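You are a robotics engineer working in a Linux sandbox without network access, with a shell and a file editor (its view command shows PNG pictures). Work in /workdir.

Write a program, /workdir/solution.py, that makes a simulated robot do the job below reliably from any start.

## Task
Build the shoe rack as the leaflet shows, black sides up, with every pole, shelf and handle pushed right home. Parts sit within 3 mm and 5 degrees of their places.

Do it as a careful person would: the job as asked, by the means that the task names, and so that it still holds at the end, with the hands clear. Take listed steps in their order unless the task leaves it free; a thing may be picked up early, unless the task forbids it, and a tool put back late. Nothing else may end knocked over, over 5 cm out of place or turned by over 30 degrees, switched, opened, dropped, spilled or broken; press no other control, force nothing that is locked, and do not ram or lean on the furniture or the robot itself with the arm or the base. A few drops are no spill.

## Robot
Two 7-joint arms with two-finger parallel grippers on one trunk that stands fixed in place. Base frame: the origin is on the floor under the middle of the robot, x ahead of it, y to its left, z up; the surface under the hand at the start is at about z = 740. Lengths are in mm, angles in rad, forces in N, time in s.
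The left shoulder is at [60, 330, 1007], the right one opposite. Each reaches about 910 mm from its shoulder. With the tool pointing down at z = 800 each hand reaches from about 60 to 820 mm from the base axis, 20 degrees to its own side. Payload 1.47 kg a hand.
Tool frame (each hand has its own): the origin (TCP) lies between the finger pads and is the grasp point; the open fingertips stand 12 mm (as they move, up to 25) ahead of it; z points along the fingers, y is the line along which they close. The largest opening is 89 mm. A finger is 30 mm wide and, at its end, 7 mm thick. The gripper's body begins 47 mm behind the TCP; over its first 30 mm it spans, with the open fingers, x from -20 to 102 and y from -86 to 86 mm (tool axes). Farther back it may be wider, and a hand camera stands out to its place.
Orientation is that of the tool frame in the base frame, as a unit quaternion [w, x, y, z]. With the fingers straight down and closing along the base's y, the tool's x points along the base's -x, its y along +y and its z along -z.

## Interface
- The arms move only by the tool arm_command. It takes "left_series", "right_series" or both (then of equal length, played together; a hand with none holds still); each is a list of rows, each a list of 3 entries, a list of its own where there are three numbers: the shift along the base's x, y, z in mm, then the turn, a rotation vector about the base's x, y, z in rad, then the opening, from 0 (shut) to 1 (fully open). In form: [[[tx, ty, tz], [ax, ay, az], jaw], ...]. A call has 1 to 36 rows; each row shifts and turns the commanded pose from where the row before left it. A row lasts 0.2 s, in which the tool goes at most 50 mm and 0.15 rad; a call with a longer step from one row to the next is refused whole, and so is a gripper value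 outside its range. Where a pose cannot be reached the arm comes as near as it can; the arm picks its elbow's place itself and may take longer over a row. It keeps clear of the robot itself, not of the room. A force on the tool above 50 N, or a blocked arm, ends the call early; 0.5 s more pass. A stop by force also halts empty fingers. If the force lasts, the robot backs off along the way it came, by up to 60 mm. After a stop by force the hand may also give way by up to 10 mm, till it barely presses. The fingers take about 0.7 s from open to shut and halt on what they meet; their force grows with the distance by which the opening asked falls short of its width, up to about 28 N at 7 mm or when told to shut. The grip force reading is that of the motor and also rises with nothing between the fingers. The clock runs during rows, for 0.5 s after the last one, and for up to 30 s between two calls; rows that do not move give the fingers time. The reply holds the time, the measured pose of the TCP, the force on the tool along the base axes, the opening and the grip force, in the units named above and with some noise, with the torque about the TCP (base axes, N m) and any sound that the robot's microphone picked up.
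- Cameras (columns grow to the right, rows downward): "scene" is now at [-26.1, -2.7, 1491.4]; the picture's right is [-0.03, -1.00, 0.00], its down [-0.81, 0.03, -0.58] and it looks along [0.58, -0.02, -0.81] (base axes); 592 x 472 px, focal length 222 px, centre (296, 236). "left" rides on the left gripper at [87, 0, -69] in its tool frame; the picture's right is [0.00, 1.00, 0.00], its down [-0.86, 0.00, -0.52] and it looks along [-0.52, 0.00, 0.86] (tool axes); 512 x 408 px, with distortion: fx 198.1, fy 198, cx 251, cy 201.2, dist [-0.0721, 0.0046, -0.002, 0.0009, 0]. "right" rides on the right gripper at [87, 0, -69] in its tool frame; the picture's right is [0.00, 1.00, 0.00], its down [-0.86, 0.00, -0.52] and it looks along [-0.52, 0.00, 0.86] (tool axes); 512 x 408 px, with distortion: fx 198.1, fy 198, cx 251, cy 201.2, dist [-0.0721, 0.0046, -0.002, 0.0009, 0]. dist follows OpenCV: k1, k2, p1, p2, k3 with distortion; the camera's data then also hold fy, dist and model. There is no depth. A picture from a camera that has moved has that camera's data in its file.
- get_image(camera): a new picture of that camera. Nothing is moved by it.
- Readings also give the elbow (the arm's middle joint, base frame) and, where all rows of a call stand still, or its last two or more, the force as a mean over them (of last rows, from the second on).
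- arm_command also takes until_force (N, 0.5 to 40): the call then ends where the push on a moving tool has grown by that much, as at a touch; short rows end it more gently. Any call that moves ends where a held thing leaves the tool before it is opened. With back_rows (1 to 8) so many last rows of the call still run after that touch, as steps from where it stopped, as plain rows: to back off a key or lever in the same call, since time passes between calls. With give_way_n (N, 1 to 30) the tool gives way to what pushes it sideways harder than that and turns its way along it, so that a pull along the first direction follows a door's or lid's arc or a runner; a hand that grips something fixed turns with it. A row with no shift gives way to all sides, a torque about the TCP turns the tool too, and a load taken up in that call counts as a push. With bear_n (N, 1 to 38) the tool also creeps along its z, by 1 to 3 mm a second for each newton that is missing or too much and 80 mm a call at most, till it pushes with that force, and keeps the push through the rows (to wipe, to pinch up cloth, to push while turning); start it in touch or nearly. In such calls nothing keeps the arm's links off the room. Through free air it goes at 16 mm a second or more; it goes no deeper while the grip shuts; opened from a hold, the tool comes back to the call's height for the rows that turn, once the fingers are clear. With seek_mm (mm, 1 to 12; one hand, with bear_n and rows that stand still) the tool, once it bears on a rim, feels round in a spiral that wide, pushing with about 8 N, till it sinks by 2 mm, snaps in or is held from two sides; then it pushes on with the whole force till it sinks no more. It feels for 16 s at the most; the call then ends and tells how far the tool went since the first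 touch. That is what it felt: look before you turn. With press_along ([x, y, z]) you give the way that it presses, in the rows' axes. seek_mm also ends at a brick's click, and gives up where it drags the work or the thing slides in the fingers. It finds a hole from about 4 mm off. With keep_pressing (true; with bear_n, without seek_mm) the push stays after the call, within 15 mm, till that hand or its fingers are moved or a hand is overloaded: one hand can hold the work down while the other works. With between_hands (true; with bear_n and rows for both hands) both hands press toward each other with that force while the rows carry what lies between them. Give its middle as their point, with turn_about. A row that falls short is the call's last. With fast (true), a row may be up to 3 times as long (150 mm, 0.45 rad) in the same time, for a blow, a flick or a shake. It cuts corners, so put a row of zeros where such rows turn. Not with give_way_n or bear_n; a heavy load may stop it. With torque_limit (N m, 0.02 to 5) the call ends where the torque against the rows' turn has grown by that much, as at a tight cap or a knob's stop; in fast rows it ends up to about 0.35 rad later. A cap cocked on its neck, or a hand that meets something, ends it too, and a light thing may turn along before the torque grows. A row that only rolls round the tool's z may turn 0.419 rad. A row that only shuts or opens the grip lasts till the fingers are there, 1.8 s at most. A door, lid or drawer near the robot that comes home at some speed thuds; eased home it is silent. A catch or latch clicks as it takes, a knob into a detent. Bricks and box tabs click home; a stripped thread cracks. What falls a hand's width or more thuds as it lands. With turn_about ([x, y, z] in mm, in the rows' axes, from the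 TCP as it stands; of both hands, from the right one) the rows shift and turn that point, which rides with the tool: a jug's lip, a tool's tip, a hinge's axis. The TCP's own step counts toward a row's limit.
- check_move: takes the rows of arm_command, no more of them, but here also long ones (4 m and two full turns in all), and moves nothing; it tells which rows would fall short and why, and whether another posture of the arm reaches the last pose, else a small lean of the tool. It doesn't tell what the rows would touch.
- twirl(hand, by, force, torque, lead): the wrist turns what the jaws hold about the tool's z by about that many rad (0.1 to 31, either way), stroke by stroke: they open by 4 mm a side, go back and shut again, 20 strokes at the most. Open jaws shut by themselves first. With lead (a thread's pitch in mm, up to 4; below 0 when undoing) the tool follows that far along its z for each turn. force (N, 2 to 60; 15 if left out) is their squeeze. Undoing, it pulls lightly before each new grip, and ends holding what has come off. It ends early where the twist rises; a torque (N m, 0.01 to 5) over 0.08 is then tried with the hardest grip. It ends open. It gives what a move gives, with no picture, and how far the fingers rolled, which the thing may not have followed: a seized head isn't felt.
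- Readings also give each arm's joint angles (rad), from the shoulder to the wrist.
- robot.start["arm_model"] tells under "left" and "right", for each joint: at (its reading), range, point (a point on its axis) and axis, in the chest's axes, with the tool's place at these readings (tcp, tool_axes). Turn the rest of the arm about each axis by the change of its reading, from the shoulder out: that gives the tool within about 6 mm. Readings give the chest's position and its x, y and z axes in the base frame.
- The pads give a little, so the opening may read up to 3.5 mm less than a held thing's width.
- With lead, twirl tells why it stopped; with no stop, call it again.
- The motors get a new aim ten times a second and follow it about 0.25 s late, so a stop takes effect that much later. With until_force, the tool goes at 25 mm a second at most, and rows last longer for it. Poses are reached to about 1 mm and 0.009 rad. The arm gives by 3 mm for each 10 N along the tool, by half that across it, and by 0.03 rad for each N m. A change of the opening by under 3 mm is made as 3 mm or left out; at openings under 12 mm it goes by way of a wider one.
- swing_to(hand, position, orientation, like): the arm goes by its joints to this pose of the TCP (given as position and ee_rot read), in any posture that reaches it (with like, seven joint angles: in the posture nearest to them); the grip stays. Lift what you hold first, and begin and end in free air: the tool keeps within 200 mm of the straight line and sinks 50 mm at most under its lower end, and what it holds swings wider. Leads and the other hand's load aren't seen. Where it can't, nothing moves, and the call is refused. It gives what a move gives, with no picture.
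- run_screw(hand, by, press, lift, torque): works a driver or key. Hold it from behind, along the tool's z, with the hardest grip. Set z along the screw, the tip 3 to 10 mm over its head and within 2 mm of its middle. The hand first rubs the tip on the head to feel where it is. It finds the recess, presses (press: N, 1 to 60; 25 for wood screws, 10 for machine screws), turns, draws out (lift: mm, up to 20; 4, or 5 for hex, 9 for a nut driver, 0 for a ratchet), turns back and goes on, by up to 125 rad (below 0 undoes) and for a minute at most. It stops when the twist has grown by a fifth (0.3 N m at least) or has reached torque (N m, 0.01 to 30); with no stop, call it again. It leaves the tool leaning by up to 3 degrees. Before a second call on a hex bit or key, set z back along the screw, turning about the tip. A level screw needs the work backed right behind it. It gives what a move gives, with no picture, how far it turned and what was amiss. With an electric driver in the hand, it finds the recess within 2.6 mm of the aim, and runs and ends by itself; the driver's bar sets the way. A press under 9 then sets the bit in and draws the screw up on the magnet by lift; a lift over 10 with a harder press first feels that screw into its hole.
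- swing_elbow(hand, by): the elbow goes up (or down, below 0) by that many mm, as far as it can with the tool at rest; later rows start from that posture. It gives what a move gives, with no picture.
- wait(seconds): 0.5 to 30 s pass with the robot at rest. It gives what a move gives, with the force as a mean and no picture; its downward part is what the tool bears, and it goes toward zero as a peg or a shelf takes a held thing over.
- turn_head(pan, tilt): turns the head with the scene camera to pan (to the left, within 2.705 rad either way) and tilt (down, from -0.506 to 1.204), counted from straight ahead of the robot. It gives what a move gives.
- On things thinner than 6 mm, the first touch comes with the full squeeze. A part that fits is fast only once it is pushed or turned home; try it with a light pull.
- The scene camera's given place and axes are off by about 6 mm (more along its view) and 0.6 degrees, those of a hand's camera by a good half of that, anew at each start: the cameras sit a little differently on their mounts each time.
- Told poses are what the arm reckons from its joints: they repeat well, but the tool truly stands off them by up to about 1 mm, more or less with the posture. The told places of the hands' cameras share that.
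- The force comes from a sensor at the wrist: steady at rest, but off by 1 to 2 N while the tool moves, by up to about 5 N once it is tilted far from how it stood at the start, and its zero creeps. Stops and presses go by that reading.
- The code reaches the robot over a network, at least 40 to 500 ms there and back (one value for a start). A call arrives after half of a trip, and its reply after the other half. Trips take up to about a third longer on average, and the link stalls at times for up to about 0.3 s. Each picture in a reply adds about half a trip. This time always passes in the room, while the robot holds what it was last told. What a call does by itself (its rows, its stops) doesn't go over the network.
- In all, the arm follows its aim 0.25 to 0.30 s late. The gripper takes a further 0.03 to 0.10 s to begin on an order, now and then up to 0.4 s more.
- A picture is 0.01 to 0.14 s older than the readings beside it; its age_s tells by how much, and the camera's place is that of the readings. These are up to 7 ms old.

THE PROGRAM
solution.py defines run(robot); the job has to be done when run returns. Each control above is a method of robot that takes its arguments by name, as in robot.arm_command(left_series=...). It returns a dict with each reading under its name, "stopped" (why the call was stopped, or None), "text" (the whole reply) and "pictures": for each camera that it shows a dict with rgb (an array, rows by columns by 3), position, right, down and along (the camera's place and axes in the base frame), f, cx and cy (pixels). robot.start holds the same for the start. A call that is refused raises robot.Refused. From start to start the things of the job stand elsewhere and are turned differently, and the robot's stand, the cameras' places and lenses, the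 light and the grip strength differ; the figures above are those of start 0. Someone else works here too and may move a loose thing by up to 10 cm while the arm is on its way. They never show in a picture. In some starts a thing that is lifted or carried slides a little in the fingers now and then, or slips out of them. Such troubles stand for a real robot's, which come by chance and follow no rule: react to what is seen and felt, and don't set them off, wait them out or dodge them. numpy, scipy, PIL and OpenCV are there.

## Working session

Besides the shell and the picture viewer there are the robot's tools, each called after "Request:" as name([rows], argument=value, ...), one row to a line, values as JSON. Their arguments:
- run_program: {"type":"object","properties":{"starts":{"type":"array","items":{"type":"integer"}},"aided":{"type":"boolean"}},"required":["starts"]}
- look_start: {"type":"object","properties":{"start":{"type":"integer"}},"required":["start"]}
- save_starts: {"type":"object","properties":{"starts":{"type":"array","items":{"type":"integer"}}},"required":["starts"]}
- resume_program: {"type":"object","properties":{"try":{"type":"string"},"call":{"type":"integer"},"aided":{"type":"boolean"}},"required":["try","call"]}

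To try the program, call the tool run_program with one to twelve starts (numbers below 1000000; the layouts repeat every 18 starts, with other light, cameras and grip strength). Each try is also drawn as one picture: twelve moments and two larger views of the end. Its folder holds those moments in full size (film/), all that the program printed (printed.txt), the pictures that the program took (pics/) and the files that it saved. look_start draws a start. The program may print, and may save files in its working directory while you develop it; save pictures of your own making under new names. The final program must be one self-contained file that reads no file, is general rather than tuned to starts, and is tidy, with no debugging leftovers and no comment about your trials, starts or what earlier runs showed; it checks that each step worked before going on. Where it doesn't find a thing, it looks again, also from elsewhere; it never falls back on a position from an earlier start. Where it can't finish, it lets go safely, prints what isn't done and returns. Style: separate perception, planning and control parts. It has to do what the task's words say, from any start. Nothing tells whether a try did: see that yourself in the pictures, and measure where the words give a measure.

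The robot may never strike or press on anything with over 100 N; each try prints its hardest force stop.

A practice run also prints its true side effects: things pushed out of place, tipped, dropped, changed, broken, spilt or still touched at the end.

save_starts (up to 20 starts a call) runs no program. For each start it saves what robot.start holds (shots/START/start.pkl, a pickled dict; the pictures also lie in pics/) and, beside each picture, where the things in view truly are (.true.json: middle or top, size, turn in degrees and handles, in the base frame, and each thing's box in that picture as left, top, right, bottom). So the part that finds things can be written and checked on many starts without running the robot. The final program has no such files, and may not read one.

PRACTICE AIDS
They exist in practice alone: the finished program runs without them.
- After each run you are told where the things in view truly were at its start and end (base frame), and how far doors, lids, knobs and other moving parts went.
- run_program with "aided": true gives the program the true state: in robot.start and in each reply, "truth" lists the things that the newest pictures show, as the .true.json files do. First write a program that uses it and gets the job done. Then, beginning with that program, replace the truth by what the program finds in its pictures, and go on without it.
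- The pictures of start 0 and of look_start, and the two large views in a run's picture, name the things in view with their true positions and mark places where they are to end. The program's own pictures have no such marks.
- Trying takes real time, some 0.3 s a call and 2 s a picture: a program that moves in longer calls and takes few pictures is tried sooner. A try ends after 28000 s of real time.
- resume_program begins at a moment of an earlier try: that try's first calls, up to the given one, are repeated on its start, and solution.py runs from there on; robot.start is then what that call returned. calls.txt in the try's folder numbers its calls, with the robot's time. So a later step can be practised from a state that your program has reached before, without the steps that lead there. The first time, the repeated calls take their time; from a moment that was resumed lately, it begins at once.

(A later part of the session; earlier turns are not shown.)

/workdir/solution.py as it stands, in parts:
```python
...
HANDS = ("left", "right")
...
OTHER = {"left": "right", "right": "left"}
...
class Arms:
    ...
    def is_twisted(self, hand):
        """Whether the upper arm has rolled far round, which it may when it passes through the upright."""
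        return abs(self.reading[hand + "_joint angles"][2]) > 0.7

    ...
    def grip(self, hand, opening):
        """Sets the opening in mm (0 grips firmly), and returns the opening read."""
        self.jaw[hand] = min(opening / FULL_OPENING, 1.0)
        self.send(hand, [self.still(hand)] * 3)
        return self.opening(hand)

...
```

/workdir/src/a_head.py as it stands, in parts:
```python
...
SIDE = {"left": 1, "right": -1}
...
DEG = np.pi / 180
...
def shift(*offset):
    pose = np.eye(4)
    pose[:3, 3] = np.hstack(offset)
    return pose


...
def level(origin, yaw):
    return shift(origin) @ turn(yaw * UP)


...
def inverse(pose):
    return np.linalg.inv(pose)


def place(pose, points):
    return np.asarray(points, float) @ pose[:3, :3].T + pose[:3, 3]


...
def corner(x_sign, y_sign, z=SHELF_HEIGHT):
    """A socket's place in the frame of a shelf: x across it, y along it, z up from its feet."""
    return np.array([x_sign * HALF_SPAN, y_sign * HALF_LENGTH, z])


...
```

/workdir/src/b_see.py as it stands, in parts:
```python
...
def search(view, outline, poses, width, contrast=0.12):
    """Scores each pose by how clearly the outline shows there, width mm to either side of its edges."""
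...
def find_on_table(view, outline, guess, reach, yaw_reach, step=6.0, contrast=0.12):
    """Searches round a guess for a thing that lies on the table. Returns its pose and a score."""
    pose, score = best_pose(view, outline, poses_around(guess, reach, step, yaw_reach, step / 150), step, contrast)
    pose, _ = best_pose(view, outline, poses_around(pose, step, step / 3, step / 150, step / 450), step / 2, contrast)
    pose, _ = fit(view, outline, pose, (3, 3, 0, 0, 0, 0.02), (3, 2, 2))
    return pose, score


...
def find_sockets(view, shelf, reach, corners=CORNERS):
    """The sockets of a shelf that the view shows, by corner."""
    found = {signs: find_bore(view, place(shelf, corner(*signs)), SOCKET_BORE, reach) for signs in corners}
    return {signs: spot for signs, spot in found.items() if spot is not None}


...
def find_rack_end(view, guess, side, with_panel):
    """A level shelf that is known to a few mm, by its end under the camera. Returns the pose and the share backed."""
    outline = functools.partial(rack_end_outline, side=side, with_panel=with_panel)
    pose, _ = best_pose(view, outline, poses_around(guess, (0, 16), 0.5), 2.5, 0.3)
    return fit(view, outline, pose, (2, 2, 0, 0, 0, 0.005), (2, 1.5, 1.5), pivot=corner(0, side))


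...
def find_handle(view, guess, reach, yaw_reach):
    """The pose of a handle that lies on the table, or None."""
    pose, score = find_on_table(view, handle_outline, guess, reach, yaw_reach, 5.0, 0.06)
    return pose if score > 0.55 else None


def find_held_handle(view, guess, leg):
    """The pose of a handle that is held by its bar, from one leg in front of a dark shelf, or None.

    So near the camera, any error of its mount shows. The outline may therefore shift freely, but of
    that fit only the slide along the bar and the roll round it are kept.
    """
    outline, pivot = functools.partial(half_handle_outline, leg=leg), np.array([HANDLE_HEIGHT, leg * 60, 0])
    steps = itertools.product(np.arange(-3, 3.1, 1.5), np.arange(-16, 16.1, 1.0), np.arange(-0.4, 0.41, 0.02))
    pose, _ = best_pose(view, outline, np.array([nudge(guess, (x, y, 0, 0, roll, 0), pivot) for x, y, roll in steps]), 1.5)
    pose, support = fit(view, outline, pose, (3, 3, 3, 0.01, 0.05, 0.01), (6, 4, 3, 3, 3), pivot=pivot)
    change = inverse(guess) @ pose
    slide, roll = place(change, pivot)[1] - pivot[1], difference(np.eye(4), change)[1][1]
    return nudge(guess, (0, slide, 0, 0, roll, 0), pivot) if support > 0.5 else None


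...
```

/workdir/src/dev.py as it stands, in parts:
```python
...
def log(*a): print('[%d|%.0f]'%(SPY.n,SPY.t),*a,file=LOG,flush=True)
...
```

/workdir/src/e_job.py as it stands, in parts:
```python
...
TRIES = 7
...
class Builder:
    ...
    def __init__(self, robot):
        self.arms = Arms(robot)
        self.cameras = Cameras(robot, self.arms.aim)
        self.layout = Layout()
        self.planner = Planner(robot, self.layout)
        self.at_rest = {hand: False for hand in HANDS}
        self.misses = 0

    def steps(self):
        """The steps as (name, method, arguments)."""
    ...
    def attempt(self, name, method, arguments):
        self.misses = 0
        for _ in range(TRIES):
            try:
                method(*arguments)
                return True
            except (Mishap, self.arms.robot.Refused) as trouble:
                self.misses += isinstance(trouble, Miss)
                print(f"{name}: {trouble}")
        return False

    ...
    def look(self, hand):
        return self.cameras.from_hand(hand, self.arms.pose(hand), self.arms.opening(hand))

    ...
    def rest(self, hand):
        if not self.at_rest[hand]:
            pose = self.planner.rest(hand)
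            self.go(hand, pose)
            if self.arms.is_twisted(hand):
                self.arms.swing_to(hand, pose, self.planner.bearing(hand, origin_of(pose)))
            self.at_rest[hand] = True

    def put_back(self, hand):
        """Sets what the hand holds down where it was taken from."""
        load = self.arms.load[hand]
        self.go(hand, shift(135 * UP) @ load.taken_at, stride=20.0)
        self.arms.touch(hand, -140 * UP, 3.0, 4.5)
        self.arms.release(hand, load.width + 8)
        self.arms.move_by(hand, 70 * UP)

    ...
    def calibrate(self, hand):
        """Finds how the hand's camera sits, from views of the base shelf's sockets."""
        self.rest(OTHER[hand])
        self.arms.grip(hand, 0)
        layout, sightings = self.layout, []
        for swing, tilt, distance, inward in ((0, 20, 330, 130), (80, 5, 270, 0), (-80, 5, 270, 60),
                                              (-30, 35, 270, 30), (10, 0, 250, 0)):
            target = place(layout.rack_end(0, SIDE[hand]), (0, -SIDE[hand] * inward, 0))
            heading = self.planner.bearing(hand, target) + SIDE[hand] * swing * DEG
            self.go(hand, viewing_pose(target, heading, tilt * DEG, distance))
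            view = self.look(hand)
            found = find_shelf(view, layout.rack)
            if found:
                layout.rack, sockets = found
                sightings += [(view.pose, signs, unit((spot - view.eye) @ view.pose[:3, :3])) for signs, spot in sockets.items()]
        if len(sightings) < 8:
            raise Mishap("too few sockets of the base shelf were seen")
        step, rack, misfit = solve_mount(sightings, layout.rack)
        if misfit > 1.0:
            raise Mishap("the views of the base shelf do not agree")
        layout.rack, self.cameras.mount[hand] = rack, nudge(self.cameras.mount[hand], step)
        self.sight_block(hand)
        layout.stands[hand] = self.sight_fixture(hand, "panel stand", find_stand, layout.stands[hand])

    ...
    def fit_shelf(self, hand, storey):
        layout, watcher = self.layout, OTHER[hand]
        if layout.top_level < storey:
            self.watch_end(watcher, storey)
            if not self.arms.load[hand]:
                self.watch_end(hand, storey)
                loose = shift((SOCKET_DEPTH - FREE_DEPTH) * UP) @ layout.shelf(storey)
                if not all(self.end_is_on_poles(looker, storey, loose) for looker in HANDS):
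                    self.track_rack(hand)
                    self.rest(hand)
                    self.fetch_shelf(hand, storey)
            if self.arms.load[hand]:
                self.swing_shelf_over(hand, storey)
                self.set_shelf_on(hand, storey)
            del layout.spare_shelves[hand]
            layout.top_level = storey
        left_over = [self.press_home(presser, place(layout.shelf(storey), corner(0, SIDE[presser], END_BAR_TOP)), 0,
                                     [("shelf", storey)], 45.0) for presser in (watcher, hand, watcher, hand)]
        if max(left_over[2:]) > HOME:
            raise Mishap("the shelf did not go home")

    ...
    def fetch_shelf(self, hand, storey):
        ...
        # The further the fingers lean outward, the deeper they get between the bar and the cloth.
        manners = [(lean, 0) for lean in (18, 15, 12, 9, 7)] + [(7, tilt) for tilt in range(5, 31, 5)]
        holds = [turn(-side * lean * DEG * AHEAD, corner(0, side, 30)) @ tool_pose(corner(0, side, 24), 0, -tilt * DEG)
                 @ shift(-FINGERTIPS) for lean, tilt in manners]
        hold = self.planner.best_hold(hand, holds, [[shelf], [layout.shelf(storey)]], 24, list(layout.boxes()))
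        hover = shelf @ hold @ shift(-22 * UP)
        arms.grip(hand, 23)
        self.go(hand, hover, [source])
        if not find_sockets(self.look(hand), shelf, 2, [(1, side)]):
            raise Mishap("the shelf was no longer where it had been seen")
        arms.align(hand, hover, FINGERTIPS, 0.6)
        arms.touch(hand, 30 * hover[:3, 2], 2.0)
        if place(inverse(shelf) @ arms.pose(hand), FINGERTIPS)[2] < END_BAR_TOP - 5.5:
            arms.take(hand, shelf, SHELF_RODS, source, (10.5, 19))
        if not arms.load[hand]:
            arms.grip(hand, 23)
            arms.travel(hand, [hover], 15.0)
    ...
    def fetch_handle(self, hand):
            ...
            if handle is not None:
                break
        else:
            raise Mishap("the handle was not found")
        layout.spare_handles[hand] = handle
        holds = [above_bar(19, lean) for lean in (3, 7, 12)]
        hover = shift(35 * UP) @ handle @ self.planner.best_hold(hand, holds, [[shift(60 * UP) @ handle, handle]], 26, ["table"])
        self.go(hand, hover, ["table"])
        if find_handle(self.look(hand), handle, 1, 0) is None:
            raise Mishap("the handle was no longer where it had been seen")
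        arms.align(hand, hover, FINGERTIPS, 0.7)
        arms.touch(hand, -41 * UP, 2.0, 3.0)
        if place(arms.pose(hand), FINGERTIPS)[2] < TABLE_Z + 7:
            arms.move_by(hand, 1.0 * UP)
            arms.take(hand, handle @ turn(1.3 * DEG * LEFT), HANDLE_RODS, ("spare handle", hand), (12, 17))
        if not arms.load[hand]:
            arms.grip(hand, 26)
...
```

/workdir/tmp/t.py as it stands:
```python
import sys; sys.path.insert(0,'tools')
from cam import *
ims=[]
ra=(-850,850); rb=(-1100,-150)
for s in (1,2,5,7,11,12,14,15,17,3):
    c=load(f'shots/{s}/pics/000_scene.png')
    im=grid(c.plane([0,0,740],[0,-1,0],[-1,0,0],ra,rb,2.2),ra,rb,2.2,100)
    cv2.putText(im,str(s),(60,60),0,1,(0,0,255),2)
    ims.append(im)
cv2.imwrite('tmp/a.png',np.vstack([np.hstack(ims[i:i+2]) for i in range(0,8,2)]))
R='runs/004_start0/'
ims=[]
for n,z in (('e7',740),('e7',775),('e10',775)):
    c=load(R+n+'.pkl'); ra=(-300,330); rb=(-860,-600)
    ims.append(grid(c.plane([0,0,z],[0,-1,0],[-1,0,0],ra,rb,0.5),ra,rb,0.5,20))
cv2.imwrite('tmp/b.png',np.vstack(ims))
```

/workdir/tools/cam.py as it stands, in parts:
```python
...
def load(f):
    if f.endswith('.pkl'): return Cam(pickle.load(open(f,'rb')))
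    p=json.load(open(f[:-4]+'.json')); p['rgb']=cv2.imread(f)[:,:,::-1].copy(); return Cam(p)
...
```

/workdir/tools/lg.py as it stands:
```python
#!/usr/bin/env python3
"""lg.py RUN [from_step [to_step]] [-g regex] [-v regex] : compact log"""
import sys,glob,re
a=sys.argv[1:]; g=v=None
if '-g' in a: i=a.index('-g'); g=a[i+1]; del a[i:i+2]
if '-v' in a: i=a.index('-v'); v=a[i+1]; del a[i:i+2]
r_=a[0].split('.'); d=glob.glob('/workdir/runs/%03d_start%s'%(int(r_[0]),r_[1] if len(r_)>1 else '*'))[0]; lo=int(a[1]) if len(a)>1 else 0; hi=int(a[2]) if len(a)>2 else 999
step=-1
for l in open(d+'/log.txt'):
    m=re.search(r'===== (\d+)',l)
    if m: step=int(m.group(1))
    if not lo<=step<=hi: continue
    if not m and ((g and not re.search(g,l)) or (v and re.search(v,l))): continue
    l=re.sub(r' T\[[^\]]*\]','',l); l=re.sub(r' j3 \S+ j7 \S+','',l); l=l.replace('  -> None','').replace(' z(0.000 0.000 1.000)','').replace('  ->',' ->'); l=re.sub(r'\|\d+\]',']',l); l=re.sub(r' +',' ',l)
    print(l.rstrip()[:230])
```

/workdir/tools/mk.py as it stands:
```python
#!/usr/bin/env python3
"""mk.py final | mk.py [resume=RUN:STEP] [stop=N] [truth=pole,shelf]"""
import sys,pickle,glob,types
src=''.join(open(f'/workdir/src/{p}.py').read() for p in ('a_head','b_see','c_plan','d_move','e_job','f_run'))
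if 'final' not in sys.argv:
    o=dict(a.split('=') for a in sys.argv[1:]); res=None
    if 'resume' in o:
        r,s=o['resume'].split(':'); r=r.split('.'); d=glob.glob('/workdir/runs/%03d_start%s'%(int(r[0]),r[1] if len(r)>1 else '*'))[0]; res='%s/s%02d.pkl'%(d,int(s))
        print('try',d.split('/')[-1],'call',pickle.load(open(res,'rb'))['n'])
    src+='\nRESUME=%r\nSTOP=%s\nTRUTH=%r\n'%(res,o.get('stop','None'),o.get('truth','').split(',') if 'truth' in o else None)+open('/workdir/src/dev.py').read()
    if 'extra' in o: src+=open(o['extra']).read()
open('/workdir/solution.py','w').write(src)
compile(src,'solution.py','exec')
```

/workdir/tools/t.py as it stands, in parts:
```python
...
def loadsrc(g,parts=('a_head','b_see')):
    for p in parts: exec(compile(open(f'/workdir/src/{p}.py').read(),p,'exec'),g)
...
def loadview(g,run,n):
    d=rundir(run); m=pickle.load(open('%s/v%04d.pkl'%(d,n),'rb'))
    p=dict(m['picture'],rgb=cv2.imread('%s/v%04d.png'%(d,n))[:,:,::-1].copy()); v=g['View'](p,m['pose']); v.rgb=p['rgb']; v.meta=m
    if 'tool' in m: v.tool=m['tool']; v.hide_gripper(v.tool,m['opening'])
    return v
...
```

```bash
cd /workdir; python3 tools/lg.py 45.40 -g '=====|EXC|find_sockets|find_shelf |view|best_hold' | sed -n '/===== 9/,$p' | head -30; python3 tools/lg.py 45.53 -g 'j3|=====|EXC' | sed -n '/===== 9/,$p' | cut -c1-170 | head -70
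```

```text
[218] ===== 9 shelf 2
[224] view 224 left
[224] find_sockets -> {(-1, 1):[383.3 152.8 895.2], (1, 1):[592.7 154.5 894.6]}
[224] find_sockets -> {(1, 1):[582.9 153.7 918.2]}
[224] find_sockets -> {}
[225] view 225 left
[230] view 230 left
[230] find_sockets -> {(-1, 1):[278.1 360.7 786. ], (1, 1):[275.9 564.4 786. ]}
[230] find_shelf -> (<480.0 464.9 740.0 y90.63>, {(-1, 1):[278.1 360.7 786. ], (1, 1):[275.9 564.4 786. ]})
[230] best_hold -> <0.0 207.7 47.4 y0.00 z(0.000 -0.259 -0.966)>
[235] view 235 left
[235] find_sockets -> {}
[235] EXC Mishap('the shelf was no longer where it had been seen')
[235] ===== 9 shelf 2
[243] view 243 left
[243] find_sockets -> {(1, 1):[581.2 154.1 915. ]}
[243] find_sockets -> {(1, 1):[581.2 154.1 914.9]}
[243] find_sockets -> {}
[244] view 244 left
[249] view 249 left
[249] find_sockets -> {(-1, 1):[277.5 360.8 786. ], (1, 1):[275. 564.5 786. ]}
[249] find_shelf -> (<479.2 465.2 740.0 y90.68>, {(-1, 1):[277.5 360.8 786. ], (1, 1):[275. 564.5 786. ]})
[249] best_hold -> <0.0 207.7 47.4 y0.00 z(0.000 -0.259 -0.966)>
[254] view 254 left
[254] find_sockets -> {}
[254] EXC Mishap('the shelf was no longer where it had been seen')
[254] ===== 9 shelf 2
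[262] view 262 left
[262] find_sockets -> {(1, 1):[593.6 154.7 888.4]}
[262] find_sockets -> {(1, 1):[581.2 153.8 917.5]}
[231] ===== 9 shelf 2
[232] travel right at <373.3 -429.0 1162.3 y-20.10 z(0.177 -0.019 -0.984)> F[ 0.9 -0.2 -0.3] o24.0 sw-2
[234] travel right at <449.0 -299.7 1145.6 y4.66 z(0.340 0.028 -0.940)> F[ 1.4 -0.2 -0.1] o24.0 sw-10
[235] grip -> 60.200 right at <449.1 -299.5 1146.0 y4.66 z(0.340 0.028 -0.940)> F[1.2 0.1 0. ] o60.2 sw-10
[236] travel left at <457.8 97.6 1145.0 y-29.97 z(0.299 -0.165 -0.940)> F[-0.5 -0.4 0.3] o24.0 sw-8
[237] grip -> 60.200 left at <457.9 97.4 1145.3 y-29.94 z(0.298 -0.165 -0.940)> F[-0.8 0. 0.5] o60.2 sw-8
[240] travel left at <299.2 321.6 1180.5 y-1.95 z(0.006 -0.000 -1.000)> F[-1. 0.3 0.8] o60.2 sw-1
[241] travel left at <310.8 331.5 1083.6 y29.09 z(0.046 0.084 -0.995)> F[-0.9 0. 0.5] o60.2 sw-13
[242] travel left at <323.0 341.4 987.1 y59.86 z(0.043 0.179 -0.983)> F[-0.9 0. 0.8] o60.2 sw-23
[243] travel left at <334.2 351.5 890.4 y91.21 z(-0.007 0.254 -0.967)> F[-0.7 -0.1 0.3] o60.2 sw-25
[244] raise_elbow left at <334.5 351.4 890.4 y91.13 z(-0.007 0.254 -0.967)> F[-0.7 -0.3 0.4] o60.2 sw-15
[246] grip -> 22.700 left at <334.5 351.4 890.6 y91.13 z(-0.007 0.254 -0.967)> F[-0.6 -0.4 0.5] o22.7 sw-15
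[247] travel left at <316.3 355.0 809.9 y91.78 z(0.254 0.005 -0.967)> F[-0.7 -0.3 0.5] o22.7 sw50
[248] raise_elbow left at <315.9 355.3 809.4 y91.70 z(0.254 0.005 -0.967)> F[-1.1 -0.1 0.6] o22.7 sw21
[253] align left at <315.8 356.3 809.4 y91.79 z(0.255 0.007 -0.967)> F[-0.9 0.1 0.4] o22.7 sw22
[254] touch -> True left at <323.4 356.5 784.4 y91.71 z(0.255 0.007 -0.967)> F[-1.1 -0.1 0.5] o22.7 sw12
[255] grip -> 14.700 left at <322.0 356.2 784.7 y91.70 z(0.248 0.005 -0.969)> F[-1.4 -0.1 2.8] o14.7 sw13
[257] travel left at <294.5 356.2 996.1 y91.46 z(0.348 0.007 -0.938)> F[-0.6 -0.1 -0.8] o14.7 sw46
[259] travel left at <532.3 87.7 996.2 y0.28 z(-0.005 -0.347 -0.938)> F[-1. 0.2 -0.5] o14.7 sw20
[268] align left at <533.6 88.6 977.2 y-0.13 z(-0.002 -0.246 -0.969)> F[-1. 0. -0.6] o14.7 sw20
[269] touch -> True left at <533.2 88.5 965.7 y-0.03 z(-0.004 -0.244 -0.970)> F[-1. 0.1 1. ] o14.7 sw21
[271] touch -> False left at <534.6 88.4 965.6 y-0.13 z(-0.002 -0.244 -0.970)> F[-0.9 0.2 8.5] o14.7 sw21
[272] grip -> 22.100 left at <534.4 88.4 965.5 y-0.14 z(-0.004 -0.244 -0.970)> F[-0.9 0.2 0.8] o22.1 sw21
[274] grip -> 0.000 right at <448.8 -298.3 1145.5 y4.66 z(0.340 0.028 -0.940)> F[ 0.8 -0.2 0. ] o0.0 sw-10
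[275] travel right at <546.1 -320.7 991.4 y1.03 z(0.088 0.003 -0.996)> F[0.2 0. 0.6] o0.0 sw-0
[277] align right at <545.3 -320.7 991.4 y1.03 z(0.086 0.003 -0.996)> F[ 0.6 -0.3 -0.3] o0.0 sw-0
[278] touch -> True right at <545.7 -321.1 979.2 y1.03 z(0.086 0.003 -0.996)> F[ 0.6 -0.1 0.3] o0.0 sw-0
[287] press -> (943.600, 42.400) right at <545.7 -321.8 969.3 y0.91 z(0.084 0.005 -0.996)> F[ 0.4 -1.9 2.6] o0.0 sw-0
[288] travel right at <545.2 -322.0 991.4 y0.90 z(0.086 0.007 -0.996)> F[ 0.5 -0.1 -0.1] o0.0 sw-0
[289] grip -> 0.000 left at <533.7 89.2 1004.6 y-0.13 z(-0.002 -0.244 -0.970)> F[-0.7 0.1 0.4] o0.0 sw20
[290] travel left at <546.0 79.4 990.7 y-27.57 z(0.080 -0.042 -0.996)> F[-0.6 -0.3 0.6] o0.0 sw25
[291] raise_elbow left at <545.3 79.2 990.8 y-27.45 z(0.080 -0.044 -0.996)> F[-0.8 0.1 0.3] o0.0 sw8
[292] align left at <544.2 78.1 991.9 y-27.57 z(0.080 -0.042 -0.996)> F[-0.7 -0.2 0.3] o0.0 sw8
[293] touch -> True left at <544.5 78.0 980.9 y-27.57 z(0.078 -0.042 -0.996)> F[-0.9 -0.2 0.6] o0.0 sw13
[301] press -> (944.927, 42.900) left at <544.4 78.3 970.6 y-27.48 z(0.084 -0.035 -0.996)> F[-0.8 1. 1.5] o0.0 sw19
[302] travel left at <544.0 77.8 991.4 y-27.47 z(0.077 -0.037 -0.996)> F[-0.8 0.1 0.5] o0.0 sw17
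[303] travel right at <545.0 -322.1 991.1 y0.91 z(0.084 0.005 -0.996)> F[ 0.3 -0.1 0. ] o0.0 sw-0
[303] align right at <545.0 -322.1 991.1 y0.91 z(0.084 0.005 -0.996)> F[ 0.3 -0.1 0. ] o0.0 sw-0
[304] touch -> True right at <545.3 -321.7 969.4 y0.90 z(0.084 0.007 -0.996)> F[0.1 0.2 0.8] o0.0 sw-0
[311] press -> (943.474, 42.900) right at <545.1 -321.8 969.1 y0.91 z(0.088 0.003 -0.996)> F[ 0.5 -0.1 2.2] o0.0 sw-0
[312] travel right at <545.0 -321.2 990.6 y0.91 z(0.086 0.003 -0.996)> F[ 0.3 -0.2 -0.1] o0.0 sw-0
[313] travel left at <544.1 78.1 991.0 y-27.44 z(0.077 -0.037 -0.996)> F[-1.1 0. 0.1] o0.0 sw17
[313] align left at <544.1 78.1 991.0 y-27.44 z(0.077 -0.037 -0.996)> F[-1.1 0. 0.1] o0.0 sw17
[314] touch -> True left at <544.2 77.6 971.4 y-27.43 z(0.075 -0.039 -0.996)> F[-0.9 -0.1 0.7] o0.0 sw18
[320] press -> (944.202, 42.200) left at <544.3 77.6 969.9 y-27.43 z(0.075 -0.039 -0.996)> F[-0.5 0.5 1.2] o0.0 sw19
[321] travel left at <544.7 78.6 991.3 y-27.32 z(0.075 -0.039 -0.996)> F[-0.9 0. 0. ] o0.0 sw18
[321] ===== 10 front left pole on shelf 2
[322] travel right at <422.7 -439.8 1085.4 y-21.33 z(0.046 -0.005 -0.999)> F[ 0.3 -0.3 0.1] o0.0 sw-2
[323] travel right at <299.8 -558.4 1179.1 y-43.58 z(-0.001 0.003 -1.000)> F[ 0.6 -0.6 -0.2] o0.0 sw7
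[324] grip -> 24.000 left at <544.8 78.7 991.4 y-27.43 z(0.075 -0.039 -0.996)> F[-0.7 0. 0.2] o24.0 sw18
[327] EXC Mishap('the left arm did not get to where it was sent')
[327] ===== 10 front left pole on shelf 2
[328] grip -> 24.000 left at <696.9 -18.0 973.7 y-28.77 z(0.242 -0.134 -0.961)> F[-0.5 0. 0.1] o24.0 sw79
[331] EXC Mishap('the left arm did not get to where it was sent')
[331] ===== 10 front left pole on shelf 2
[332] grip -> 24.000 left at <695.3 -17.3 969.0 y-28.87 z(0.235 -0.128 -0.964)> F[-0.7 0. 0.1] o24.0 sw79
[335] EXC Mishap('the left arm did not get to where it was sent')
[335] ===== 10 front left pole on shelf 2
[336] grip -> 24.000 left at <695.1 -16.5 965.7 y-28.83 z(0.225 -0.128 -0.966)> F[-0.5 0. 0. ] o24.0 sw79
[339] EXC Mishap('the left arm did not get to where it was sent')
[339] ===== 10 front left pole on shelf 2
[340] grip -> 24.000 left at <694.6 -15.7 963.1 y-28.83 z(0.225 -0.128 -0.966)> F[-0.8 0. 0.1] o24.0 sw79
[343] EXC Mishap('the left arm did not get to where it was sent')
[343] ===== 10 front left pole on shelf 2
[344] grip -> 24.000 left at <694.6 -15.7 963.1 y-28.83 z(0.225 -0.128 -0.966)> F[-0.8 0. 0. ] o24.0 sw79
[347] EXC Mishap('the left arm did not get to where it was sent')
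[347] ===== 10 front left pole on shelf 2
[348] grip -> 24.000 left at <694.6 -15.7 963.1 y-28.83 z(0.225 -0.128 -0.966)> F[-0.9 0.1 0. ] o24.0 sw79
[351] EXC Mishap('the left arm did not get to where it was sent')
[352] travel left at <694.5 -16.3 1180.1 y-28.82 z(0.557 -0.304 -0.772)> F[-1. 0.3 0. ] o24.0 sw78
```

```bash
cd /workdir; grep -a 'j3' runs/045_start53/log.txt | awk -F'[][|]' '$2>=236 && $2<=330' | grep left | sed -E 's/ F\[[^]]*\] T\[[^]]*\]//' | cut -c1-150 | awk 'NR%2==1' | head -30
# distribution of j3 at step starts and overall across run 045
python3 - <<'E'
import glob,re,numpy as np
for d in sorted(glob.glob('runs/045_start*')):
    step=None; out={}
    for l in open(d+'/log.txt'):
        m=re.search(r'===== (\d+)',l)
        if m: step=int(m.group(1))
        m=re.search(r'(left|right) at .* j3 (\S+) j7 (\S+)',l)
        if m and abs(float(m.group(2)))>0.9: out[(step,m.group(1)[0])]=max(out.get((step,m.group(1)[0]),0),abs(float(m.group(2))))
    print(d[-8:],' '.join('%d%s:%.1f'%(*k,v) for k,v in out.items()))
E
python3 -c "
import pickle
s=pickle.load(open('runs/045_start53/s10.pkl','rb'))
m=s['start']['arm_model']['left']
print(m['range']); print(s['reading']['left_joint angles'])"
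```

```text
[236|396] travel  -> None left at <457.8 97.6 1145.0 y-29.97 z(0.299 -0.165 -0.940)> o24.0 j3 0.28 j7 -0.08 sw-8
[240|402] travel  -> None left at <299.2 321.6 1180.5 y-1.95 z(0.006 -0.000 -1.000)> o60.2 j3 0.01 j7 -0.01 sw-1
[242|406] travel  -> None left at <323.0 341.4 987.1 y59.86 z(0.043 0.179 -0.983)> o60.2 j3 0.34 j7 0.94 sw-23
[244|408] raise_elbow  -> None left at <334.5 351.4 890.4 y91.13 z(-0.007 0.254 -0.967)> o60.2 j3 0.39 j7 1.66 sw-15
[247|413] travel  -> None left at <316.3 355.0 809.9 y91.78 z(0.254 0.005 -0.967)> o22.7 j3 -1.14 j7 2.27 sw50
[253|419] align  -> None left at <315.8 356.3 809.4 y91.79 z(0.255 0.007 -0.967)> o22.7 j3 -0.63 j7 1.94 sw22
[255|424] grip  -> 14.700 left at <322.0 356.2 784.7 y91.70 z(0.248 0.005 -0.969)> o14.7 j3 -0.61 j7 2.00 sw13
[259|435] travel  -> None left at <532.3 87.7 996.2 y0.28 z(-0.005 -0.347 -0.938)> o14.7 j3 -1.80 j7 0.44 sw20
[269|447] touch  -> True left at <533.2 88.5 965.7 y-0.03 z(-0.004 -0.244 -0.970)> o14.7 j3 -1.91 j7 0.54 sw21
[272|452] grip  -> 22.100 left at <534.4 88.4 965.5 y-0.14 z(-0.004 -0.244 -0.970)> o22.1 j3 -1.91 j7 0.54 sw21
[290|478] travel  -> None left at <546.0 79.4 990.7 y-27.57 z(0.080 -0.042 -0.996)> o0.0 j3 -1.91 j7 0.29 sw25
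[292|480] align  -> None left at <544.2 78.1 991.9 y-27.57 z(0.080 -0.042 -0.996)> o0.0 j3 -2.47 j7 0.10 sw8
[301|493] press  -> (944.927, 42.900) left at <544.4 78.3 970.6 y-27.48 z(0.084 -0.035 -0.996)> o0.0 j3 -2.08 j7 0.24 sw19
[313|510] travel  -> None left at <544.1 78.1 991.0 y-27.44 z(0.077 -0.037 -0.996)> o0.0 j3 -2.10 j7 0.21 sw17
[314|513] touch  -> True left at <544.2 77.6 971.4 y-27.43 z(0.075 -0.039 -0.996)> o0.0 j3 -2.10 j7 0.23 sw18
[321|523] travel  -> None left at <544.7 78.6 991.3 y-27.32 z(0.075 -0.039 -0.996)> o0.0 j3 -2.08 j7 0.22 sw18
[328|538] grip  -> 24.000 left at <696.9 -18.0 973.7 y-28.77 z(0.242 -0.134 -0.961)> o24.0 j3 -1.58 j7 0.43 sw79
_start36 1l:0.9 17l:1.1 18r:0.9
_start37 5r:0.9 9l:1.6 10l:2.7 11l:2.6 12l:2.9 17l:1.1 18r:1.4
_start38 1l:1.2 16r:0.9 17l:1.4 18r:1.3
_start39 1l:0.9 2r:1.0 17l:1.1 18r:1.1
_start40 1l:1.0 9l:1.3
_start41 1l:1.0 2r:1.0 9l:1.3 17l:1.0 18r:0.9
_start43 1l:0.9 17l:1.1 18r:1.2
_start47 1l:1.2 9l:1.9 10l:2.6 11l:2.3 12l:3.0 17l:1.0 18r:1.1
_start49 1l:1.0 16r:1.5 17l:2.1 18l:3.0 18r:1.1
_start50 2r:1.2 18r:1.0
_start51 2r:1.3 17l:1.0
_start53 1l:1.1 9l:2.5 10l:2.8
[[-3.05433, 3.05433], [-2.02458, 2.05949], [-3.05433, 3.05433], [-0.05236, 3.15905], [-3.05433, 3.05433], [-1.65806, 3.10669], [-3.05433, 3.05433]]
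[2.69, -0.321, -2.082, 1.768, -0.316, 1.143, 0.218]
```

```bash
cd /workdir; tail -22 runs/045_start53/log.txt | cut -c1-200
cat > tmp/hov.py <<'E'
import sys,re; sys.path.insert(0,'tools')
from t import *
G=globals(); loadsrc(G)
np.set_printoptions(precision=1,suppress=True)
def cases():
    for d in sorted(glob.glob('runs/04[0-9]_start*')):
        run='%d.%s'%(int(d[5:8]),d.split('start')[1]); step=None; pose=None; armed=False
        try: L=open(d+'/log.txt').readlines()
        except: continue
        for l in L:
            m=re.search(r'===== (\d+)',l)
            if m: step=int(m.group(1)); armed=False
            m=re.search(r'find_shelf +-> \(<(\S+) (\S+) (\S+) y(\S+)',l)
            if m: pose=[float(x) for x in m.groups()]
            if step in (9,16) and 'best_hold' in l: armed=True
            m=re.search(r'view (\d+) (left|right)',l)
            if m and armed: armed=False; yield run,step,int(m.group(1)),m.group(2),level(pose[:3],pose[3]*DEG)
def old(V,pose,side): return len(find_sockets(V,pose,2,[(1,side)])),len(find_sockets(V,pose,2,[(-1,side)]))
rng=np.random.default_rng(0)
for run,step,n,hand,pose in cases():
    V=loadview(G,run,n); side=SIDE[hand]
    p,s=find_rack_end(V,pose,side,False); e=place(inverse(pose)@p,corner(0,side))-corner(0,side)
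    out=[]
    for k in range(6):
        a=rng.uniform(0,2*np.pi); r=rng.uniform(10,100); q=pose@shift(r*np.cos(a),r*np.sin(a),0)
        p2,s2=find_rack_end(V,q,side,False); e2=place(inverse(q)@p2,corner(0,side))-corner(0,side)
        out.append('%.2f/%.0f'%(s2,np.linalg.norm(e2)))
    print(run,step,n,old(V,pose,side),e[:2],'%.2f'%s,'|',' '.join(out))
E
python3 tmp/hov.py
```

```text
[346|558]   >> left hand out of reach, approached as far as the arm can: row 1 (row 1: joint 1 at its end (1 is at the shoulder); short by 25.0 mm and 0.087 rad)
[347|559]   >> left hand out of reach, approached as far as the arm can: row 1 (row 1: joint 1 at its end (1 is at the shoulder); short by 25.0 mm and 0.087 rad)
[347|559] EXC Mishap('the left arm did not get to where it was sent')
[347|559] ===== 10 front left pole on shelf 2
[347|559] best_stance  -> (-0.501, (0.175, 8)) 
[348|561] grip  -> 24.000 left at <694.6 -15.7 963.1 y-28.83 z(0.225 -0.128 -0.966)> F[-0.9  0.1  0. ] T[0.0, -0.12, 0.01] o24.0 j3 -1.59 j7 0.43 sw79
[348|561] route [(698, -19, 939)] gap 12 stretch 631
[349|562]   >> left hand out of reach, approached as far as the arm can: row 1 (row 1: joint 1 at its end (1 is at the shoulder); short by 25.0 mm and 0.087 rad)
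[350|563]   >> left hand out of reach, approached as far as the arm can: row 1 (row 1: joint 1 at its end (1 is at the shoulder); short by 25.0 mm and 0.087 rad)
[351|564]   >> left hand out of reach, approached as far as the arm can: row 1 (row 1: joint 1 at its end (1 is at the shoulder); short by 25.0 mm and 0.087 rad)
[351|564] EXC Mishap('the left arm did not get to where it was sent')
[351|564] route [(695, -16, 1180), (300, 321, 1180), (300, 321, 1180)] gap 29 stretch 611
[352|566] travel  -> None left at <694.5 -16.3 1180.1 y-28.82 z(0.557 -0.304 -0.772)> F[-1.   0.3  0. ] T[-0.01, -0.12, 0.01] o24.0 j3 -1.40 j7 0.49 sw78
[353|568]   >> left hand out of reach, approached as far as the arm can: row 1
[353|568] raise_elbow  -> None left at <694.6 -16.0 1179.4 y-28.64 z(0.557 -0.306 -0.772)> F[-0.6  0.1  0. ] T[0.01, -0.08, 0.01] o24.0 j3 -2.15 j7 0.30 sw32
[354|569]   >> left hand out of reach, approached as far as the arm can: row 1
[354|569] raise_elbow  -> None left at <694.6 -15.8 1179.6 y-28.78 z(0.557 -0.306 -0.772)> F[-0.8  0.1 -0.1] T[0.01, -0.1, 0.03] o24.0 j3 -2.22 j7 0.28 sw29
[355|571] travel  -> None left at <496.0 152.6 1179.4 y-14.49 z(0.319 -0.129 -0.939)> F[-1.   0.4 -0.2] T[-0.04, -0.14, -0.01] o24.0 j3 -2.30 j7 -0.21 sw-31
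[356|573]   >> left hand out of reach, approached as far as the arm can: row 1
[356|573] raise_elbow  -> None left at <496.7 152.6 1179.3 y-14.49 z(0.315 -0.127 -0.941)> F[-0.6  0.1 -0.1] T[0.01, -0.09, 0.01] o24.0 j3 -2.69 j7 -0.00 sw-11
[357|575] travel  -> None left at <299.4 321.0 1179.5 y-2.06 z(-0.006 0.002 -1.000)> F[-0.6  0.   0.1] T[0.01, -0.08, -0.01] o24.0 j3 -2.79 j7 -0.39 sw-39
[358|580] swing_to  -> None left at <300.2 321.5 1180.5 y-2.06 z(0.004 0.004 -1.000)> F[-0.6  0.  -0.1] T[0.01, -0.09, 0.0] o24.0 j3 0.00 j7 0.00 sw0
42.10 9 247 (1, 1) [0.9 0.8] 0.54 | 0.17/16 0.55/2 0.34/8 0.19/4 0.08/10 0.62/10
42.10 16 502 (1, 1) [-1.8 -0.1] 0.67 | 0.52/10 0.29/7 0.04/5 0.14/4 0.30/6 0.04/10
42.12 9 246 (1, 1) [-0.7  1. ] 0.62 | 0.14/13 0.13/3 0.21/10 0.14/1 0.03/7 0.33/7
42.12 16 506 (1, 1) [-1.   0.1] 0.79 | 0.33/9 0.45/17 0.41/16 0.06/5 0.19/16 0.18/16
42.13 9 236 (1, 1) [-0.9  0.6] 0.68 | 0.08/6 0.20/11 0.51/11 0.27/4 0.22/10 0.53/14
42.14 9 245 (1, 1) [-1.   1.6] 0.62 | 0.36/14 0.27/16 0.04/16 0.05/16 0.50/13 0.19/5
42.15 9 245 (1, 1) [0.  0.3] 0.58 | 0.07/16 0.34/1 0.16/5 0.31/16 0.25/12 0.24/15
42.15 16 495 (1, 1) [-0.6 -0.4] 0.59 | 0.17/4 0.05/15 0.10/8 0.04/15 0.22/9 0.32/11
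42.16 9 249 (1, 1) [-0.9  0.7] 0.70 | 0.03/9 0.13/2 0.47/3 0.20/6 0.30/9 0.10/17
42.16 16 494 (1, 1) [-0.5 -2.3] 0.56 | 0.16/4 0.48/6 0.59/9 0.14/15 0.33/4 0.51/11
42.16 16 518 (1, 1) [-0.7 -0.4] 0.52 | 0.12/2 0.23/11 0.37/12 0.30/17 0.15/16 0.07/12
42.19 9 256 (1, 1) [-0.1  1.2] 0.83 | 0.19/14 0.11/11 0.25/12 0.39/13 0.19/6 0.23/5
42.19 16 505 (1, 1) [-1.2 -2.2] 0.47 | 0.07/9 0.18/3 0.08/1 0.26/5 0.17/9 0.21/1
42.4 9 246 (1, 1) [-0.7  0.8] 0.71 | 0.35/8 0.42/12 0.20/15 0.28/6 0.19/5 0.19/12
42.4 16 492 (1, 1) [ 0.5 -0.8] 0.57 | 0.15/17 0.24/10 0.05/2 0.07/1 0.18/5 0.14/14
42.5 9 244 (1, 1) [-0.4  1.3] 0.65 | 0.04/3 0.29/8 0.28/1 0.02/8 0.12/8 0.04/5
42.5 16 496 (1, 1) [0.5 0.8] 0.43 | 0.38/4 0.29/6 0.27/5 0.28/8 0.22/2 0.22/8
42.6 9 247 (1, 1) [1.2 0.6] 0.59 | 0.18/16 0.44/4 0.38/2 0.10/2 0.11/14 0.17/17
42.6 16 515 (1, 1) [-1.  -1.5] 0.75 | 0.06/8 0.05/12 0.61/9 0.56/9 0.10/14 0.52/2
42.8 9 260 (1, 1) [-0.6  0.3] 0.72 | 0.16/17 0.17/1 0.38/4 0.13/16 0.08/11 0.40/7
42.8 16 509 (1, 1) [ 1.  -0.5] 0.54 | 0.23/3 0.14/17 0.19/10 0.11/8 0.18/7 0.17/17
42.9 9 267 (1, 1) [0.9 0.8] 0.57 | 0.37/4 0.45/4 0.55/13 0.27/16 0.14/5 0.13/13
42.9 16 521 (1, 1) [-0.8 -0.4] 0.66 | 0.10/5 0.26/3 0.56/6 0.12/8 0.17/15 0.04/2
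45.36 9 234 (1, 1) [-0.6  1. ] 0.75 | 0.14/3 0.31/13 0.34/3 0.21/15 0.18/13 0.18/16
45.36 16 479 (1, 1) [ 0.1 -0.4] 0.73 | 0.61/8 0.62/11 0.57/7 0.15/12 0.15/9 0.05/2
45.37 9 249 (1, 1) [-0.6 -0.1] 0.62 | 0.10/13 0.21/17 0.03/1 0.27/17 0.49/2 0.06/13
45.37 16 515 (1, 1) [ 0.9 -2.9] 0.44 | 0.11/11 0.34/9 0.24/16 0.21/2 0.38/18 0.33/7
45.38 9 236 (1, 1) [-0.5  0.6] 0.69 | 0.19/5 0.09/7 0.24/11 0.47/10 0.61/2 0.24/13
45.38 16 500 (1, 1) [-0.2 -0.6] 0.72 | 0.13/12 0.27/8 0.19/7 0.12/16 0.41/11 0.31/10
45.39 9 243 (1, 1) [-0.8  0.3] 0.59 | 0.03/13 0.37/13 0.14/4 0.25/16 0.34/4 0.09/15
45.39 16 488 (1, 1) [-1.1 -1.1] 0.67 | 0.35/16 0.46/7 0.54/7 0.49/12 0.37/1 0.51/16
45.40 9 235 (0, 1) [0.3 1.8] 0.68 | 0.04/9 0.18/13 0.15/16 0.45/8 0.49/5 0.47/10
45.40 9 254 (0, 1) [0.3 1.1] 0.64 | 0.21/6 0.02/16 0.22/10 0.32/7 0.25/8 0.06/17
45.40 9 274 (0, 1) [0.2 1. ] 0.60 | 0.32/15 0.11/3 0.14/9 0.47/5 0.16/10 0.15/15
45.40 9 294 (0, 1) [0.4 1.3] 0.68 | 0.30/5 0.11/13 0.24/10 0.22/11 0.26/6 0.10/11
45.40 9 316 (0, 1) [0.2 1.1] 0.68 | 0.45/7 0.22/1 0.14/15 0.14/4 0.28/8 0.07/15
45.40 9 335 (0, 1) [0.4 0.5] 0.61 | 0.03/7 0.34/13 0.41/8 0.03/5 0.07/2 0.21/13
45.40 9 355 (0, 1) [0.4 0.9] 0.65 | 0.36/17 0.49/4 0.28/7 0.23/11 0.17/4 0.12/15
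45.41 9 256 (1, 1) [-1.1  0.8] 0.72 | 0.35/18 0.03/14 0.53/10 0.06/14 0.17/1 0.45/18
45.41 16 511 (1, 1) [-0.1 -1.3] 0.65 | 0.38/2 0.49/17 0.39/8 0.23/8 0.14/5 0.23/16
45.43 9 239 (1, 1) [-0.7  0.5] 0.70 | 0.05/3 0.45/8 0.16/10 0.45/17 0.08/2 0.27/15
45.43 16 499 (1, 1) [-0.8 -0.4] 0.60 | 0.38/17 0.08/11 0.08/17 0.09/5 0.14/3 0.43/11
45.47 9 246 (1, 1) [-1.1  0.1] 0.70 | 0.39/4 0.36/8 0.13/6 0.08/8 0.30/14 0.33/2
45.47 16 513 (1, 1) [-0.7 -1.1] 0.67 | 0.17/14 0.44/1 0.28/14 0.48/10 0.17/11 0.14/8
45.49 9 240 (1, 1) [-0.5  0.7] 0.69 | 0.31/11 0.11/1 0.06/15 0.19/7 0.32/8 0.15/9
45.49 16 503 (1, 1) [-1.1 -0.3] 0.62 | 0.07/7 0.30/3 0.18/5 0.23/2 0.04/1 0.30/15
45.50 9 246 (1, 1) [0.  0.5] 0.64 | 0.20/11 0.17/16 0.04/3 0.16/11 0.16/8 0.15/3
45.50 16 505 (1, 1) [ 0.5 -0.7] 0.55 | 0.43/12 0.46/5 0.50/11 0.11/5 0.17/1 0.20/16
45.51 9 260 (1, 1) [-0.2  1. ] 0.65 | 0.11/3 0.13/15 0.20/13 0.21/5 0.43/13 0.47/12
45.51 16 523 (1, 1) [ 0.  -0.9] 0.60 | 0.18/5 0.13/5 0.11/13 0.22/13 0.14/10 0.08/3
45.53 9 249 (1, 1) [-0.3  0.9] 0.78 | 0.20/3 0.17/2 0.17/15 0.13/4 0.51/1 0.15/3
```

```bash
cd /workdir; cat > tmp/hov2.py <<'E'
import sys,re; sys.path.insert(0,'tools')
from t import *
G=globals(); loadsrc(G)
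np.set_printoptions(precision=2,suppress=True,linewidth=200)
def cases():
    for d in sorted(glob.glob('runs/04[0-9]_start*')):
        run='%d.%s'%(int(d[5:8]),d.split('start')[1]); step=None; pose=None; armed=False
        try: L=open(d+'/log.txt').readlines()
        except: continue
        for l in L:
            m=re.search(r'===== (\d+)',l)
            if m: step=int(m.group(1)); armed=False
            m=re.search(r'find_handle +-> <(\S+) (\S+) (\S+) y(\S+)',l)
            if m: pose=[float(x) for x in m.groups()]
            if step in (17,18) and 'best_hold' in l: armed=True
            m=re.search(r'view (\d+) (left|right)',l)
            if m and armed and pose: armed=False; yield run,step,int(m.group(1)),m.group(2),level(pose[:3],pose[3]*DEG)
rng=np.random.default_rng(0); A=[];B=[];C=[];D=[]
for run,step,n,hand,pose in cases():
    V=loadview(G,run,n); side=SIDE[hand]
    def sc(p): return find_on_table(V,handle_outline,p,1,0,5.0,0.06)[1]
    def sc2(p): return search(V,functools.partial(half_handle_outline,leg=side),np.array([p]),4.0,0.06)[0]
    A.append(sc(pose)); C.append(sc2(pose))
    for k in range(20):
        a=rng.uniform(0,2*np.pi); r=rng.uniform(10,100); q=pose@shift(r*np.cos(a),r*np.sin(a),0); B.append(sc(q)); D.append(sc2(q))
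print(len(A),np.sort(A)[:10],np.percentile(B,[50,90,97,99,100]))
print(np.sort(C)[:10],np.percentile(D,[50,90,97,99,100]))
E
python3 tmp/hov2.py
```

```text
43 [0.52 0.55 0.56 0.56 0.58 0.58 0.59 0.59 0.6  0.6 ] [0.   0.19 0.29 0.35 0.53]
[0.89 0.94 0.94 0.95 0.95 0.96 0.96 0.96 0.96 0.97] [-0.    0.24  0.34  0.44  0.67]
```

```bash
cd /workdir; cp -r src tmp/src_bak3; python3 - <<'E'
import re
p='src/e_job.py'; s=open(p).read()
def rep(a,b,n=1):
    global s
    assert s.count(a)==n,(a,s.count(a)); s=s.replace(a,b)
rep('''    def put_back(self, hand):''','''    def unwind(self, hand):
        if self.arms.is_twisted(hand):
            self.rest(hand)

    def make_ready(self, hand):
        """Gets ready for work with one hand, with the other one out of the way."""
        self.rest(OTHER[hand])
        self.unwind(hand)

    def put_back(self, hand):''')
rep('''        self.rest(OTHER[hand])
        self.arms.grip(hand, 0)
''','''        self.make_ready(hand)
        self.arms.grip(hand, 0)
''')
rep('''        self.rest(OTHER[hand])
        if (storey, signs) not in''','''        self.make_ready(hand)
        if (storey, signs) not in''')
rep('''        self.rest(OTHER[hand])
        if not self.arms.load[hand]:
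            self.fetch_panel''','''        self.make_ready(hand)
        if not self.arms.load[hand]:
            self.fetch_panel''')
rep('''        self.rest(OTHER[hand])
        if side not in layout.rack_handles''','''        self.make_ready(hand)
        if side not in layout.rack_handles''')
rep('''        layout, watcher = self.layout, OTHER[hand]
        if layout.top_level < storey:''','''        layout, watcher = self.layout, OTHER[hand]
        for either in HANDS:
            if not self.arms.load[either]:
                self.unwind(either)
        if layout.top_level < storey:''')
rep('''        if not find_sockets(self.look(hand), shelf, 2, [(1, side)]):''','''        if self.mishaps < 3 and not find_sockets(self.look(hand), shelf, 2, [(1, side), (-1, side)]):''')
rep('''        if find_handle(self.look(hand), handle, 1, 0) is None:''','''        if self.mishaps < 3 and not shows_handle_at(self.look(hand), handle, side):''')
rep('''        self.misses = 0

    def steps''','''        self.mishaps = self.misses = 0     # in the step at hand

    def steps''')
rep('''        self.misses = 0
        for _ in range(TRIES):
            try:''','''        self.mishaps = self.misses = 0
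        while self.mishaps < TRIES:
            try:''')
rep('''                self.misses += isinstance(trouble, Miss)''','''                self.mishaps += 1
                self.misses += isinstance(trouble, Miss)''')
open(p,'w').write(s)
p='src/b_see.py'; s=open(p).read()
rep('''def find_held_handle(''','''def shows_handle_at(view, pose, leg):
    """Whether the half of a handle with this leg shows where the pose puts it."""
    return search(view, functools.partial(half_handle_outline, leg=leg), np.array([pose]), 4.0, 0.06)[0] > 0.6


def find_held_handle(''')
open(p,'w').write(s)
E
python3 tools/mk.py; python3 -c "import ast;ast.parse(open('/workdir/solution.py').read())"
```

```text
(no output)
```

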